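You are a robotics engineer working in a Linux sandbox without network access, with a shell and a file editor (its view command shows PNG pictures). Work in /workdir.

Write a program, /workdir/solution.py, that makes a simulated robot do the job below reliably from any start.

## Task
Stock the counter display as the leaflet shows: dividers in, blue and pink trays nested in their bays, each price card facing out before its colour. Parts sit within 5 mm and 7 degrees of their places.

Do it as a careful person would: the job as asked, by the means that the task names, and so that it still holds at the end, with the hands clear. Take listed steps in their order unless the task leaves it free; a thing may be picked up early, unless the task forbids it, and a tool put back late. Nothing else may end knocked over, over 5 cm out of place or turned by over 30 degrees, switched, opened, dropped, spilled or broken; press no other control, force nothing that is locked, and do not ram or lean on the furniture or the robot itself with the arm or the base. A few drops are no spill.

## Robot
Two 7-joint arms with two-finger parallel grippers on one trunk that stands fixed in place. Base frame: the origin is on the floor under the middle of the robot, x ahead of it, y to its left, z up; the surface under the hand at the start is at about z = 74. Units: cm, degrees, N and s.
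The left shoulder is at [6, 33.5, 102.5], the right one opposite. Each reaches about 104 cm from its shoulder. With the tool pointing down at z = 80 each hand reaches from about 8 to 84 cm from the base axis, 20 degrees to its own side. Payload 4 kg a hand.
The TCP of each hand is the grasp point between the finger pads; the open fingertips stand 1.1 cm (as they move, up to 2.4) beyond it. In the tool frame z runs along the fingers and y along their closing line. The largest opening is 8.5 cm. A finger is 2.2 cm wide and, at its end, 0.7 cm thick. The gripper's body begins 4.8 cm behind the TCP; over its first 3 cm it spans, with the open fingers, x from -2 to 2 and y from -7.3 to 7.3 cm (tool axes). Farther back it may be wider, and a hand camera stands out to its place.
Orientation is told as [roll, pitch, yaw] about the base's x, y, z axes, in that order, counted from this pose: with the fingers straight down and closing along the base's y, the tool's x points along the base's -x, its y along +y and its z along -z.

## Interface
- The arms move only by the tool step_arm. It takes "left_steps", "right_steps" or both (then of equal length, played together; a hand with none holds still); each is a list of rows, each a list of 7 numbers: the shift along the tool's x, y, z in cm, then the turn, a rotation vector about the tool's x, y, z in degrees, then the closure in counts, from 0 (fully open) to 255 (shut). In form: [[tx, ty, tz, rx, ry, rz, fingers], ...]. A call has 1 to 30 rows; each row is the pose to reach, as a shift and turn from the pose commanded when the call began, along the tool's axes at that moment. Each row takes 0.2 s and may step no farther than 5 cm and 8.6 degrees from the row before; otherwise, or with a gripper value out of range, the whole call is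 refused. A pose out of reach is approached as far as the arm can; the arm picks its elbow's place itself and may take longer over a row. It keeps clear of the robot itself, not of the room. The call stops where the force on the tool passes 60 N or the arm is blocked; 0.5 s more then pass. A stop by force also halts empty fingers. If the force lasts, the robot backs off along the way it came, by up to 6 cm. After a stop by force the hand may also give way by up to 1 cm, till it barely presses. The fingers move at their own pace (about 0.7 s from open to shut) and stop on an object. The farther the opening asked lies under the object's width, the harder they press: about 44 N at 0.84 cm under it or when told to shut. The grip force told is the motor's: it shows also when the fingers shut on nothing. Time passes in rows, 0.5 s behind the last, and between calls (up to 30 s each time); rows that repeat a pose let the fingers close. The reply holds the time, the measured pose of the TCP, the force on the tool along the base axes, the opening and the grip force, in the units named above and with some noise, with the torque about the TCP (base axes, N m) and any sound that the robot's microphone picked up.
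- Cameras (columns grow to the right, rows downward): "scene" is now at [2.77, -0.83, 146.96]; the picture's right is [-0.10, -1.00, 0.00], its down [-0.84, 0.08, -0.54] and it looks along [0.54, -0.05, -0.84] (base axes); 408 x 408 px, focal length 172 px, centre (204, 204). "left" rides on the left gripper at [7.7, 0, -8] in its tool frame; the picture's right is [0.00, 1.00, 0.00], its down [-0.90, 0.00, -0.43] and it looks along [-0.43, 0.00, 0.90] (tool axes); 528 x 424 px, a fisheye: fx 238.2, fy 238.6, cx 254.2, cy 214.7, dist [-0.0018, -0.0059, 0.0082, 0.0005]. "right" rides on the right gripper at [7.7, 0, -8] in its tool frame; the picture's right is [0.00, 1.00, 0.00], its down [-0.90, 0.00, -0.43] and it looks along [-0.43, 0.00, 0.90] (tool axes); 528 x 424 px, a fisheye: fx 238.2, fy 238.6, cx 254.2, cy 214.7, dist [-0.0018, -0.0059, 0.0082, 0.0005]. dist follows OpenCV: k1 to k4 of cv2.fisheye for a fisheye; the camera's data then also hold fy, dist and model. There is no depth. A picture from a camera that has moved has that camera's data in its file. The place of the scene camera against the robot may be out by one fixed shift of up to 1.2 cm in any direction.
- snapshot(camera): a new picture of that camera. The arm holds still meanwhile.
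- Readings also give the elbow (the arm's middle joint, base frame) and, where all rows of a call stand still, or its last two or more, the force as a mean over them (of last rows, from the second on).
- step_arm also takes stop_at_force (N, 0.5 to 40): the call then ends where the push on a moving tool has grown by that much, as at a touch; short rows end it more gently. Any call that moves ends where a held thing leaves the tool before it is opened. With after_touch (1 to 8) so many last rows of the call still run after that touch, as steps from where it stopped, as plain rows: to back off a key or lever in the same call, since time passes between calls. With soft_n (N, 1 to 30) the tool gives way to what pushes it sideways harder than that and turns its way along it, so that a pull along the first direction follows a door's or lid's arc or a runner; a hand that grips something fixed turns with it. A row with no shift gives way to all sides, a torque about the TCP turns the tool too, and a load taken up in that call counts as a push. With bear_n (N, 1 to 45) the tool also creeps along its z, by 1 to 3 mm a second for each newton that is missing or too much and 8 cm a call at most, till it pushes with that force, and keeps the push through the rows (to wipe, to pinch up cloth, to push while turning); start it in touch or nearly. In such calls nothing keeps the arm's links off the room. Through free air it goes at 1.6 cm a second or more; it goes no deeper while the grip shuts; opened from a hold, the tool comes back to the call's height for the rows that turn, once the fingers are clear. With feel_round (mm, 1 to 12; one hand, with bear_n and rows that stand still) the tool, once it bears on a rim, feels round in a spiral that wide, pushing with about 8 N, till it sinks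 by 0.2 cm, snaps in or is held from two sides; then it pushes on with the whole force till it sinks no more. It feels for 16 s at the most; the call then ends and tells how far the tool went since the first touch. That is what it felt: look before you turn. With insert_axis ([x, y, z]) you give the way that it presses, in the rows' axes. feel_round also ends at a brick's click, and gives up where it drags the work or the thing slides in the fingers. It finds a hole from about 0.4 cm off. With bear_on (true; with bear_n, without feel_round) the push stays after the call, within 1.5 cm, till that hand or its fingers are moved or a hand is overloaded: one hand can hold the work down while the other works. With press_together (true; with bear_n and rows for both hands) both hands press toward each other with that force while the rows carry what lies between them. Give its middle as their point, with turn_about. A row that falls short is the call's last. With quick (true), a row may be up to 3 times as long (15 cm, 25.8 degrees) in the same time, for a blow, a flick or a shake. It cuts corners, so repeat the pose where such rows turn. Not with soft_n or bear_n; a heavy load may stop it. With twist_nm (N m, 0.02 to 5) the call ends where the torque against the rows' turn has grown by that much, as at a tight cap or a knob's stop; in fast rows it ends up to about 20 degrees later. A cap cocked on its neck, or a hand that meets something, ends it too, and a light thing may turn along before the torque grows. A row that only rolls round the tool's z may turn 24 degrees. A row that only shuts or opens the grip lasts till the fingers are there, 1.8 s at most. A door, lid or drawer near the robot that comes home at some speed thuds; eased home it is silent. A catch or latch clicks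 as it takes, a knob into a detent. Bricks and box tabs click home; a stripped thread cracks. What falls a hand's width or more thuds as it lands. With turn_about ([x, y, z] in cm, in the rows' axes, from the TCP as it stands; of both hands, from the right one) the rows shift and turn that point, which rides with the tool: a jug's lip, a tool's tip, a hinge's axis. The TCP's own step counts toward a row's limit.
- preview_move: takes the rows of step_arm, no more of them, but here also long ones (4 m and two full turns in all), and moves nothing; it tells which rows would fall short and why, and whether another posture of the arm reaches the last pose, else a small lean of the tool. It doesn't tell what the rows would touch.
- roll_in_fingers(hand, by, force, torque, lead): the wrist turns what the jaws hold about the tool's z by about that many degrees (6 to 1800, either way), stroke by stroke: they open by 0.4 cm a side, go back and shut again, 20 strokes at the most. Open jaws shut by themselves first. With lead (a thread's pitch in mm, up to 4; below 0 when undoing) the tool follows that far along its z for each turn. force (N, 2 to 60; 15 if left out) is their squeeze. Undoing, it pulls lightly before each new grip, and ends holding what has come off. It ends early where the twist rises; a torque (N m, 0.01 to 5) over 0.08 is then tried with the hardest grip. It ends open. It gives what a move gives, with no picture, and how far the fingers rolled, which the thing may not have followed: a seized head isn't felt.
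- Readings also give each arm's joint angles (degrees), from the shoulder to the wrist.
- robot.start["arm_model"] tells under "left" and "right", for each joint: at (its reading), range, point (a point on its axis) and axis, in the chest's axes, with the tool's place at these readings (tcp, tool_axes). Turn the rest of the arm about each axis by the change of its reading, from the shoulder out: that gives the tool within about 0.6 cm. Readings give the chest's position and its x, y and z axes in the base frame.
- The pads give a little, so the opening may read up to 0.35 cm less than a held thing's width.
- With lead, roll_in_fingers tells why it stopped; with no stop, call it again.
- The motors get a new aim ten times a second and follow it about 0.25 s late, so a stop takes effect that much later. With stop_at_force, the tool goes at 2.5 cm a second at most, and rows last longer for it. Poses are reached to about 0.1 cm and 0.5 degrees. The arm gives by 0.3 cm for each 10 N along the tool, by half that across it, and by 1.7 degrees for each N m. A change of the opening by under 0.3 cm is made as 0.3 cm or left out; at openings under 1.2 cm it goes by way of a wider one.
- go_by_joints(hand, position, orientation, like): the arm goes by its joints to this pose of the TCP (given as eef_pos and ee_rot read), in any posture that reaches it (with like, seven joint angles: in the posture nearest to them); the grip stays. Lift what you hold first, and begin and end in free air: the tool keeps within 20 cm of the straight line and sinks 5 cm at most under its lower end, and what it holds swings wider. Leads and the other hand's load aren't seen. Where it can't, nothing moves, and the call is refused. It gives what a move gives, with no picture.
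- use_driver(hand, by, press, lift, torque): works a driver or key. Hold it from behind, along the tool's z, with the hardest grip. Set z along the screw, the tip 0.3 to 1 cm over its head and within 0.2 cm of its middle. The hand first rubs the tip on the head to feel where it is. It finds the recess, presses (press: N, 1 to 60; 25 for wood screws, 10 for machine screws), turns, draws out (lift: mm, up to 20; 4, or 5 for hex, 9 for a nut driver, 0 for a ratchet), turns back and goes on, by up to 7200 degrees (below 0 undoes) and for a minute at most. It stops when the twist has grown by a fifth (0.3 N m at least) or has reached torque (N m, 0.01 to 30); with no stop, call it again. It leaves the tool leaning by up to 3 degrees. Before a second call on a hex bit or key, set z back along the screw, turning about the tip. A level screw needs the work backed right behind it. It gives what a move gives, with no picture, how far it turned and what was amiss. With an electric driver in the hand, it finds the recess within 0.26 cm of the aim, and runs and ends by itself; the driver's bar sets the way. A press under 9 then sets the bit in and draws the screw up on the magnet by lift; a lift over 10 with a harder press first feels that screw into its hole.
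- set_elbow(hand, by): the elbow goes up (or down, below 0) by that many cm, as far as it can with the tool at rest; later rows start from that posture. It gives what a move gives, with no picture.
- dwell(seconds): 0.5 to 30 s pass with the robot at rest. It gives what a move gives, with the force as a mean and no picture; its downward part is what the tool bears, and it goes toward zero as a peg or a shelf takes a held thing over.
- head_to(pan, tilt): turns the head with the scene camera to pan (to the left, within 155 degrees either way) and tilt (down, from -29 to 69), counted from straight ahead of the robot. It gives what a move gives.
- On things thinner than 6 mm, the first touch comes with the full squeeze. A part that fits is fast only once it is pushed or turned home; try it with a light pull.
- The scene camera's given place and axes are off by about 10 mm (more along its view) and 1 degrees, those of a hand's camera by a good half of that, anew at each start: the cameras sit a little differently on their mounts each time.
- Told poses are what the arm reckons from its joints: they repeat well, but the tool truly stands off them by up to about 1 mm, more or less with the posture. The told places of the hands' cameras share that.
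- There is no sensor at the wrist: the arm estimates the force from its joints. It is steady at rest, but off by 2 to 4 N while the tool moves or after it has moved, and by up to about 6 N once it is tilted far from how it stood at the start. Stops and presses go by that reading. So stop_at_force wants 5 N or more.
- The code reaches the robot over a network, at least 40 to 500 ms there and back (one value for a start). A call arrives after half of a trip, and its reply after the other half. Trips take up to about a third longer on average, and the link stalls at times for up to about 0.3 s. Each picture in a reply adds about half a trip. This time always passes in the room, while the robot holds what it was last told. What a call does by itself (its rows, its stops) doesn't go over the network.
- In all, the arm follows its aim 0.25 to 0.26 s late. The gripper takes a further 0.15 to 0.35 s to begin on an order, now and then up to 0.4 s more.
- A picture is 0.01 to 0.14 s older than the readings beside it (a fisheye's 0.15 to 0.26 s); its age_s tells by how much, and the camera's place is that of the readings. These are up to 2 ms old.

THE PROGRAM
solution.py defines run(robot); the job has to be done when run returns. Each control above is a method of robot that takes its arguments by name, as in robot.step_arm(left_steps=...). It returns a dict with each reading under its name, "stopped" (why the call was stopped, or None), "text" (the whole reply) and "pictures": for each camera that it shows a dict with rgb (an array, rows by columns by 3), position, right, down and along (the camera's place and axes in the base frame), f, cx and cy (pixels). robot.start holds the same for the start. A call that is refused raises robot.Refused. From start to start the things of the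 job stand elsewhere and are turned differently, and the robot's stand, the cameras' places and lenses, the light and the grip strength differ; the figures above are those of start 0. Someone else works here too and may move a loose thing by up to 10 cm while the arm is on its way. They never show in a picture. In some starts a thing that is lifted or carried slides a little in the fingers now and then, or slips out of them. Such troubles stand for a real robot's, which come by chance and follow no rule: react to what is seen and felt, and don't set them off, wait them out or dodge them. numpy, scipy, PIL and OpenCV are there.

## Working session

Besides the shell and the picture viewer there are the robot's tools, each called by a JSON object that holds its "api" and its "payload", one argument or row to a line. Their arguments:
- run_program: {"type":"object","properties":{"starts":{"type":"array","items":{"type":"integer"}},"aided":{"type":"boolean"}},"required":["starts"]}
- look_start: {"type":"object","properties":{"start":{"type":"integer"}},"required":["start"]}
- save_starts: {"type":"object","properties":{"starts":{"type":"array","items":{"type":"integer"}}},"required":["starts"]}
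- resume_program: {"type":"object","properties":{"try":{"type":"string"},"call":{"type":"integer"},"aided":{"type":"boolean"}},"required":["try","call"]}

Start 0 reads:
time: 0.0
left_eef_pos: [42.94, 16.46, 109.19]
left_ee_rot: [0.0, 0.0, 0.1]
left_contact_force: [0.0, 0.0, 0.0]
left_moment: [0.0, 0.0, 0.0]
left_opening: 8.53
left_gripper_force: 0.1
left_joint angles: [3.2, 14.7, -27.6, 82.7, 6.8, 84.2, 149.2]
left_elbow: [16.4, 32.99, 143.18]
right_eef_pos: [43.87, -13.78, 106.85]
right_ee_rot: [-0.1, 0.0, 0.0]
right_contact_force: [0.0, 0.0, 0.0]
right_moment: [0.0, 0.0, 0.0]
right_opening: 8.53
right_gripper_force: 0.1
right_joint angles: [-1.0, 20.2, -40.0, 82.7, 13.0, 81.9, 140.8]
right_elbow: [20.1, -33.91, 142.08]
chest position: [-0.0, -0.01, 102.48]
chest axes: [[1.0, 0.0004, 0.0], [-0.0004, 1.0, 0.0], [0.0, 0.0, 1.0]]
head pan, tilt: [-5.7, 57.4]
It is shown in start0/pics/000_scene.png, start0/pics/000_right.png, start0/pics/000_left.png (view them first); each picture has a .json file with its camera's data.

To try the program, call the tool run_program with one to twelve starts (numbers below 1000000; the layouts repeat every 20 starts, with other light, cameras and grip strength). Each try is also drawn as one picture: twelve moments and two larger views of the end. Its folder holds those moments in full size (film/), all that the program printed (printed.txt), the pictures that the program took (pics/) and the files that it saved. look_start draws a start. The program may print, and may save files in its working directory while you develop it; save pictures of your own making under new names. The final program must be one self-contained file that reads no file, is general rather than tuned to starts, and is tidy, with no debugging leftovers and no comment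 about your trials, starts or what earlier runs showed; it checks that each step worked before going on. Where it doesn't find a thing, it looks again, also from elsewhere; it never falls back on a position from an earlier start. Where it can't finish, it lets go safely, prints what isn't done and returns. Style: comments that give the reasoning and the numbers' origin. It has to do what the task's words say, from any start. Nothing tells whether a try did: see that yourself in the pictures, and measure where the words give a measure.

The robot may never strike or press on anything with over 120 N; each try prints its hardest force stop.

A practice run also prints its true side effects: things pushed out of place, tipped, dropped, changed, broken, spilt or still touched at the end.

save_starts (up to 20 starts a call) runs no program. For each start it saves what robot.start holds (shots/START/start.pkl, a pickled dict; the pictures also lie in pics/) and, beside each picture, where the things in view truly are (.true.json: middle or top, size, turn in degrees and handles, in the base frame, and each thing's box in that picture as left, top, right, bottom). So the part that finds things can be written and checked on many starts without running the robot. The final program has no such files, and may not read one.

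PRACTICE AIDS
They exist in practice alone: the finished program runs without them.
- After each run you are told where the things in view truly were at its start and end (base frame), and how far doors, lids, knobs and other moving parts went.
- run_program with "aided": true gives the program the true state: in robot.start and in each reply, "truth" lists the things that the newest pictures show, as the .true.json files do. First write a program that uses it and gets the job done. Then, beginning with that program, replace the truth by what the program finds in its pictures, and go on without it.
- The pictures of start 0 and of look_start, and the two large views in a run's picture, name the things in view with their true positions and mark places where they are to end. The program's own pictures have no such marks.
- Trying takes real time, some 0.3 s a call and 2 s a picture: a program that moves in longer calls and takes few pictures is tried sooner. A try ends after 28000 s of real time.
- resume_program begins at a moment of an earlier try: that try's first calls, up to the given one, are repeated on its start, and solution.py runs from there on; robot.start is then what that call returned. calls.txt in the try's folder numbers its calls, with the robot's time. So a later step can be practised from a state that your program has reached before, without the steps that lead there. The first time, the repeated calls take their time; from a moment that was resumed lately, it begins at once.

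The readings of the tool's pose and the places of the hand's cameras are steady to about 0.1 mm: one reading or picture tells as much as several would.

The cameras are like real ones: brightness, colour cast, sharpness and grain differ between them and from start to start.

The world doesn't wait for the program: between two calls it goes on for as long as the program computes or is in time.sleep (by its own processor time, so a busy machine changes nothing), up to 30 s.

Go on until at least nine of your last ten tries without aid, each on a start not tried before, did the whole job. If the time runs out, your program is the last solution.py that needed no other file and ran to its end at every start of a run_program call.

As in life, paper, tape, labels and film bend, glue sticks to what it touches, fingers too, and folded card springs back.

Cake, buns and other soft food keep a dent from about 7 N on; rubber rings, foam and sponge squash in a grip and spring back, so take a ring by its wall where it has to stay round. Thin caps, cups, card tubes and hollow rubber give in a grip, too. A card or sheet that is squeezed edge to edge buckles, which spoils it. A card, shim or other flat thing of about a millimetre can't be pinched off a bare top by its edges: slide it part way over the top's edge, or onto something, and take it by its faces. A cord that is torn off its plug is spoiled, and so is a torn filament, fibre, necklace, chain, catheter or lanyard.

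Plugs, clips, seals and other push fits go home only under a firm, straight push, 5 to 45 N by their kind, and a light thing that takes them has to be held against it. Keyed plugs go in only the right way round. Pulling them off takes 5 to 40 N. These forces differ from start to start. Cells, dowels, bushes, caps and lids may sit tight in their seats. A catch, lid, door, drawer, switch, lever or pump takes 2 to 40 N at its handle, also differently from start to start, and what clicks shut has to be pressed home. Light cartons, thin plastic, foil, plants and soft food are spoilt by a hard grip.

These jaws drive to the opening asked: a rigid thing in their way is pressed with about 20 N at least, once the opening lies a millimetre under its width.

```bash
cd /workdir; ls -laR . | head -50; cat start0/pics/*.json; nproc; free -g; python3 -c "import cv2, numpy, scipy; print(cv2.__version__, numpy.__version__, scipy.__version__)"
```

```text
.:
total 16
drwxr-xr-x  4 agent agent 4096 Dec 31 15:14 .
drwxr-xr-x 22 root  root  4096 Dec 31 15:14 ..
drwxr-xr-x  2 agent agent 4096 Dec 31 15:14 pics
drwxr-xr-x  3 agent agent 4096 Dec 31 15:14 start0

./pics:
total 8
drwxr-xr-x 2 agent agent 4096 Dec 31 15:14 .
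drwxr-xr-x 4 agent agent 4096 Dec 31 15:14 ..

./start0:
total 12
drwxr-xr-x 3 agent agent 4096 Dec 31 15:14 .
drwxr-xr-x 4 agent agent 4096 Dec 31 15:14 ..
drwxr-xr-x 2 agent agent 4096 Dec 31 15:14 pics

./start0/pics:
total 888
drwxr-xr-x 2 agent agent   4096 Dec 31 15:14 .
drwxr-xr-x 3 agent agent   4096 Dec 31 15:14 ..
-rw-r--r-- 1 agent agent    268 Jan  1  1970 000_left.json
-rw-r--r-- 1 agent agent 294323 Jan  1  1970 000_left.png
-rw-r--r-- 1 agent agent    273 Jan  1  1970 000_right.json
-rw-r--r-- 1 agent agent 320356 Jan  1  1970 000_right.png
-rw-r--r-- 1 agent agent    196 Jan  1  1970 000_scene.json
-rw-r--r-- 1 agent agent 269808 Jan  1  1970 000_scene.png
{"position": [35.21, 16.47, 117.17], "right": [-0.0015, 1.0, -0.0], "down": [0.9031, 0.0014, 0.4295], "along": [0.4295, 0.0007, -0.9031], "f": 238.2, "cx": 254.2, "cy": 214.7, "fy": 238.6, "dist": [-0.0018, -0.0059, 0.0082, 0.0005], "model": "fisheye", "age_s": 0.172}{"position": [36.19, -13.79, 114.85], "right": [-0.0002, 1.0, -0.0012], "down": [0.9027, 0.0007, 0.4303], "along": [0.4303, -0.0011, -0.9026], "f": 238.2, "cx": 254.2, "cy": 214.7, "fy": 238.6, "dist": [-0.0018, -0.0059, 0.0082, 0.0005], "model": "fisheye", "age_s": 0.156}{"position": [2.77, -0.83, 146.96], "right": [-0.0983, -0.9952, 0.0], "down": [-0.8387, 0.0829, -0.5383], "along": [0.5357, -0.0529, -0.8427], "f": 172.5, "cx": 204.0, "cy": 204.0, "age_s": 0.038}2
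               total        used        free      shared  buff/cache   available
Mem:               3           0           3           0           0           3
Swap:              0           0           0
4.12.0 2.3.5 1.16.1
```

View /workdir/start0/pics/000_scene.png

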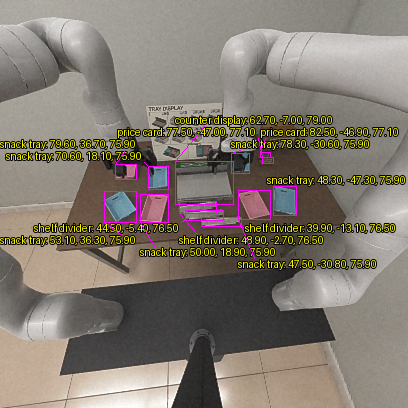

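View /workdir/start0/pics/000_right.png

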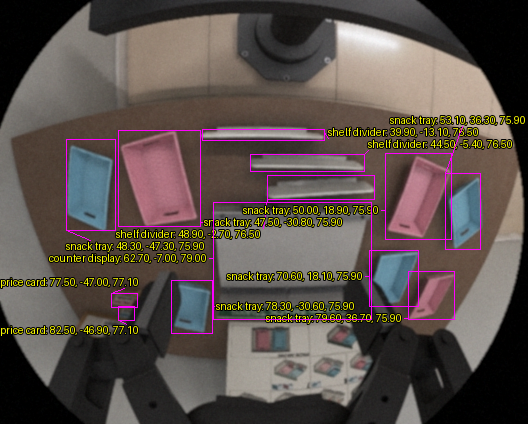

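View /workdir/start0/pics/000_left.png

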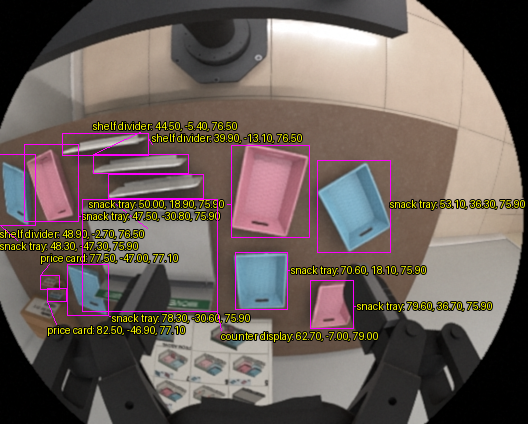

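{"api": "save_starts", "payload": {
  "starts": [0,1,2,3,4,5,6,7,8,9,10,11,12,13,14,15,16,17,18,19]
}}

```text
shots/0: start.pkl, pics/000_scene.true.json, pics/000_right.true.json, pics/000_left.true.json
shots/1: start.pkl, pics/000_scene.true.json, pics/000_right.true.json, pics/000_left.true.json
shots/2: start.pkl, pics/000_scene.true.json, pics/000_right.true.json, pics/000_left.true.json
shots/3: start.pkl, pics/000_scene.true.json, pics/000_right.true.json, pics/000_left.true.json
shots/4: start.pkl, pics/000_scene.true.json, pics/000_right.true.json, pics/000_left.true.json
shots/5: start.pkl, pics/000_scene.true.json, pics/000_right.true.json, pics/000_left.true.json
shots/6: start.pkl, pics/000_scene.true.json, pics/000_right.true.json, pics/000_left.true.json
shots/7: start.pkl, pics/000_scene.true.json, pics/000_right.true.json, pics/000_left.true.json
shots/8: start.pkl, pics/000_scene.true.json, pics/000_right.true.json, pics/000_left.true.json
shots/9: start.pkl, pics/000_scene.true.json, pics/000_right.true.json, pics/000_left.true.json
shots/10: start.pkl, pics/000_scene.true.json, pics/000_right.true.json, pics/000_left.true.json
shots/11: start.pkl, pics/000_scene.true.json, pics/000_right.true.json, pics/000_left.true.json
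shots/12: start.pkl, pics/000_scene.true.json, pics/000_right.true.json, pics/000_left.true.json
shots/13: start.pkl, pics/000_scene.true.json, pics/000_right.true.json, pics/000_left.true.json
shots/14: start.pkl, pics/000_scene.true.json, pics/000_right.true.json, pics/000_left.true.json
shots/15: start.pkl, pics/000_scene.true.json, pics/000_right.true.json, pics/000_left.true.json
shots/16: start.pkl, pics/000_scene.true.json, pics/000_right.true.json, pics/000_left.true.json
shots/17: start.pkl, pics/000_scene.true.json, pics/000_right.true.json, pics/000_left.true.json
shots/18: start.pkl, pics/000_scene.true.json, pics/000_right.true.json, pics/000_left.true.json
shots/19: start.pkl, pics/000_scene.true.json, pics/000_right.true.json, pics/000_left.true.json
```

{"api": "look_start", "payload": {
  "start": 1
}}

```text
time: 0.0
left_eef_pos: [51.23, 18.18, 102.42]
left_ee_rot: [0.0, 0.0, 0.1]
left_contact_force: [0.0, 0.0, 0.0]
left_moment: [0.0, 0.0, 0.0]
left_opening: 8.51
left_gripper_force: 0.0
left_joint angles: [-4.0, 28.2, -35.9, 79.0, 16.5, 78.0, 147.9]
left_elbow: [25.5, 35.0, 139.7]
right_eef_pos: [49.81, -21.7, 99.6]
right_ee_rot: [0.0, 0.0, 0.0]
right_contact_force: [0.0, 0.0, 0.0]
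right_moment: [0.0, 0.0, 0.0]
right_opening: 8.51
right_gripper_force: 0.1
right_joint angles: [-20.1, 32.4, -56.1, 87.0, 27.4, 75.2, 141.1]
right_elbow: [26.5, -41.29, 138.3]
chest position: [0.0, -0.0, 102.47]
chest axes: [[1.0, 0.0004, 0.0], [-0.0004, 1.0, 0.0], [0.0, 0.0, 1.0]]
head pan, tilt: [-11.1, 58.9]
pictures: runs/002_start1/pics/000_scene.png, runs/002_start1/pics/000_right.png, runs/002_start1/pics/000_left.png
```

```bash
cd /workdir; ls shots/0 shots/0/pics; cat shots/0/pics/000_scene.true.json; echo; python3 -c "
import pickle
s=pickle.load(open('shots/0/start.pkl','rb'))
for k,v in s.items():
    if k=='pictures':
        for c,p in v.items(): print(c,{kk:(vv if kk!='rgb' else vv.shape) for kk,vv in p.items()})
    else: print(k,repr(v))
"
```

```text
shots/0:
pics
start.pkl

shots/0/pics:
000_left.json
000_left.png
000_left.true.json
000_right.json
000_right.png
000_right.true.json
000_scene.json
000_scene.png
000_scene.true.json
{"time_s": 0.0, "things": [{"name": "shelf divider", "centre": [39.9, -13.1, 76.5], "size": [18.9, 1.8, 5.0], "yaw": -90.0, "tilt": 0, "foot_top_z": [74.0, 79.0], "box": [201, 217, 241, 226]}, {"name": "shelf divider", "centre": [44.5, -5.4, 76.5], "size": [18.9, 1.8, 5.0], "yaw": -89.0, "tilt": 0, "foot_top_z": [74.0, 79.0], "box": [185, 210, 223, 220]}, {"name": "shelf divider", "centre": [48.9, -2.7, 76.5], "size": [18.9, 1.8, 5.0], "yaw": -85.0, "tilt": 0, "foot_top_z": [74.0, 79.0], "box": [179, 201, 216, 213]}, {"name": "snack tray", "centre": [70.6, 18.1, 75.9], "size": [10.6, 15.6, 3.7], "yaw": 92.0, "tilt": 0, "foot_top_z": [74.0, 77.7], "box": [148, 166, 168, 189]}, {"name": "snack tray", "centre": [48.3, -47.3, 75.9], "size": [10.6, 15.6, 3.7], "yaw": 69.0, "tilt": 0, "foot_top_z": [74.0, 77.7], "box": [273, 186,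 296, 215]}, {"name": "snack tray", "centre": [53.1, 36.3, 75.9], "size": [10.6, 15.6, 3.7], "yaw": 124.0, "tilt": 0, "foot_top_z": [74.0, 77.7], "box": [104, 191, 136, 222]}, {"name": "snack tray", "centre": [78.3, -30.6, 75.9], "size": [10.6, 15.6, 3.7], "yaw": -102.0, "tilt": 0, "foot_top_z": [74.0, 77.7], "box": [231, 153, 249, 173]}, {"name": "snack tray", "centre": [50.0, 18.9, 75.9], "size": [10.6, 15.6, 3.7], "yaw": -101.0, "tilt": 0, "foot_top_z": [74.0, 77.7], "box": [140, 194, 168, 222]}, {"name": "snack tray", "centre": [47.5, -30.8, 75.9], "size": [10.6, 15.6, 3.7], "yaw": -81.0, "tilt": 0, "foot_top_z": [74.0, 77.7], "box": [238, 190, 270, 219]}, {"name": "snack tray", "centre": [79.6, 36.7, 75.9], "size": [10.6, 15.6, 3.7], "yaw": 91.0, "tilt": 0, "foot_top_z": [74.0, 77.7], "box": [115, 164, 136, 179]}, {"name": "price card", "centre": [82.5, -46.9, 77.1], "size": [5.7, 0.2, 4.6], "yaw": -88.0, "tilt": 0, "foot_top_z": [74.8, 79.4], "box": [260, 152, 270, 157]}, {"name": "price card", "centre": [77.5, -47.0, 77.1], "size": [5.7, 0.2, 4.6], "yaw": -88.0, "tilt": 0, "foot_top_z": [74.8, 79.4], "box": [262, 157, 273, 163]}, {"name": "counter display", "centre": [62.7, -7.0, 79.0], "size": [29.0, 20.3, 10.0], "yaw": -90.0, "tilt": 0, "foot_top_z": [74.0, 84.0], "box": [175, 161, 233, 204]}]}
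stopped None
text 'time: 0.0\nleft_eef_pos: [42.94, 16.46, 109.19]\nleft_ee_rot: [0.0, 0.0, 0.1]\nleft_contact_force: [0.0, 0.0, 0.0]\nleft_moment: [0.0, 0.0, 0.0]\nleft_opening: 8.53\nleft_gripper_force: 0.1\nleft_joint angles: [3.2, 14.7, -27.6, 82.7, 6.8, 84.2, 149.2]\nleft_elbow: [16.4, 32.99, 143.18]\nright_eef_pos: [43.87, -13.78, 106.85]\nright_ee_rot: [-0.1, 0.0, 0.0]\nright_contact_force: [0.0, 0.0, 0.0]\nright_moment: [0.0, 0.0, 0.0]\nright_opening: 8.53\nright_gripper_force: 0.1\nright_joint angles: [-1.0, 20.2, -40.0, 82.7, 13.0, 81.9, 140.8]\nright_elbow: [20.1, -33.91, 142.08]\nchest position: [-0.0, -0.01, 102.48]\nchest axes: [[1.0, 0.0004, 0.0], [-0.0004, 1.0, 0.0], [0.0, 0.0, 1.0]]\nhead pan, tilt: [-5.7, 57.4]'
time 0.0
left_eef_pos [42.94, 16.46, 109.19]
left_ee_rot [0.0, 0.0, 0.1]
left_contact_force [0.0, 0.0, 0.0]
left_moment [0.0, 0.0, 0.0]
left_opening 8.53
left_gripper_force 0.1
left_joint angles [3.2, 14.7, -27.6, 82.7, 6.8, 84.2, 149.2]
left_elbow [16.4, 32.99, 143.18]
right_eef_pos [43.87, -13.78, 106.85]
right_ee_rot [-0.1, 0.0, 0.0]
right_contact_force [0.0, 0.0, 0.0]
right_moment [0.0, 0.0, 0.0]
right_opening 8.53
right_gripper_force 0.1
right_joint angles [-1.0, 20.2, -40.0, 82.7, 13.0, 81.9, 140.8]
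right_elbow [20.1, -33.91, 142.08]
chest position [-0.0, -0.01, 102.48]
chest axes [[1.0, 0.0004, 0.0], [-0.0004, 1.0, 0.0], [0.0, 0.0, 1.0]]
head pan, tilt [-5.7, 57.4]
scene {'position': array([  2.77,  -0.83, 146.96]), 'right': array([-0.0983, -0.9952,  0.    ]), 'down': array([-0.8387,  0.0829, -0.5383]), 'along': array([ 0.5357, -0.0529, -0.8427]), 'f': 172.5, 'cx': 204.0, 'cy': 204.0, 'age_s': 0.038, 'rgb': (408, 408, 3)}
right {'position': array([ 36.19, -13.79, 114.85]), 'right': array([-2.0e-04,  1.0e+00, -1.2e-03]), 'down': array([9.027e-01, 7.000e-04, 4.303e-01]), 'along': array([ 0.4303, -0.0011, -0.9026]), 'f': 238.2, 'cx': 254.2, 'cy': 214.7, 'fy': 238.6, 'dist': array([-0.0018, -0.0059,  0.0082,  0.0005]), 'model': 'fisheye', 'age_s': 0.156, 'rgb': (424, 528, 3)}
left {'position': array([ 35.21,  16.47, 117.17]), 'right': array([-0.0015,  1.    , -0.    ]), 'down': array([0.9031, 0.0014, 0.4295]), 'along': array([ 4.295e-01,  7.000e-04, -9.031e-01]), 'f': 238.2, 'cx': 254.2, 'cy': 214.7, 'fy': 238.6, 'dist': array([-0.0018, -0.0059,  0.0082,  0.0005]), 'model': 'fisheye', 'age_s': 0.172, 'rgb': (424, 528, 3)}
arm_model {'left': {'at': [3.24, 14.75, -27.63, 82.74, 6.81, 84.21, 149.17], 'range': [[-175.0, 175.0], [-126.0, 126.0], [-175.0, 175.0], [2.0, 145.0], [-175.0, 175.0], [-117.0, 117.0], [-175.0, 175.0]], 'point': [[6.0, 33.0, -12.84], [6.03, 33.54, 0.0], [11.41, 33.87, 20.35], [16.44, 33.02, 40.77], [33.94, 21.86, 38.72], [42.98, 16.45, 37.65], [42.96, 16.44, 20.9]], 'axis': [[0.0, 0.0, -1.0], [0.0566, 0.9984, 0.0], [0.2541, -0.0144, 0.9671], [0.4978, 0.8592, -0.118], [0.8547, -0.5091, -0.1015], [0.5118, 0.8591, 0.0], [-0.0006, 0.0003, -1.0]], 'slides': [False, False, False, False, False, False, False], 'tcp': [42.96, 16.45, 6.7], 'tool_axes': [[-1.0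, -0.0007, 0.0006], [-0.0007, 1.0, 0.0003], [-0.0006, 0.0003, -1.0]]}, 'right': {'at': [-1.01, 20.18, -40.04, 82.65, 13.01, 81.86, 140.84], 'range': [[-175.0, 175.0], [-126.0, 126.0], [-175.0, 175.0], [2.0, 145.0], [-175.0, 175.0], [-117.0, 117.0], [-175.0, 175.0]], 'point': [[6.0, -33.0, -12.84], [5.99, -33.54, 0.0], [13.23, -34.3, 19.75], [20.11, -33.94, 39.64], [35.74, -20.42, 36.82], [43.87, -13.79, 35.32], [43.86, -13.8, 18.57]], 'axis': [[0.0, 0.0, 1.0], [0.0177, 0.9998, 0.0], [-0.3449, 0.0061, -0.9386], [-0.5902, 0.7761, 0.2219], [-0.768, -0.6246, 0.1419], [-0.6311, 0.7757, -0.001], [-0.0004, 0.0009, 1.0]], 'slides': [False, False, False, False, False, False, False], 'tcp': [43.87, -13.81, 4.37], 'tool_axes': [[-1.0, 0.0005, -0.0004], [0.0005, 1.0, -0.0009], [0.0004, -0.0009, -1.0]]}}
```

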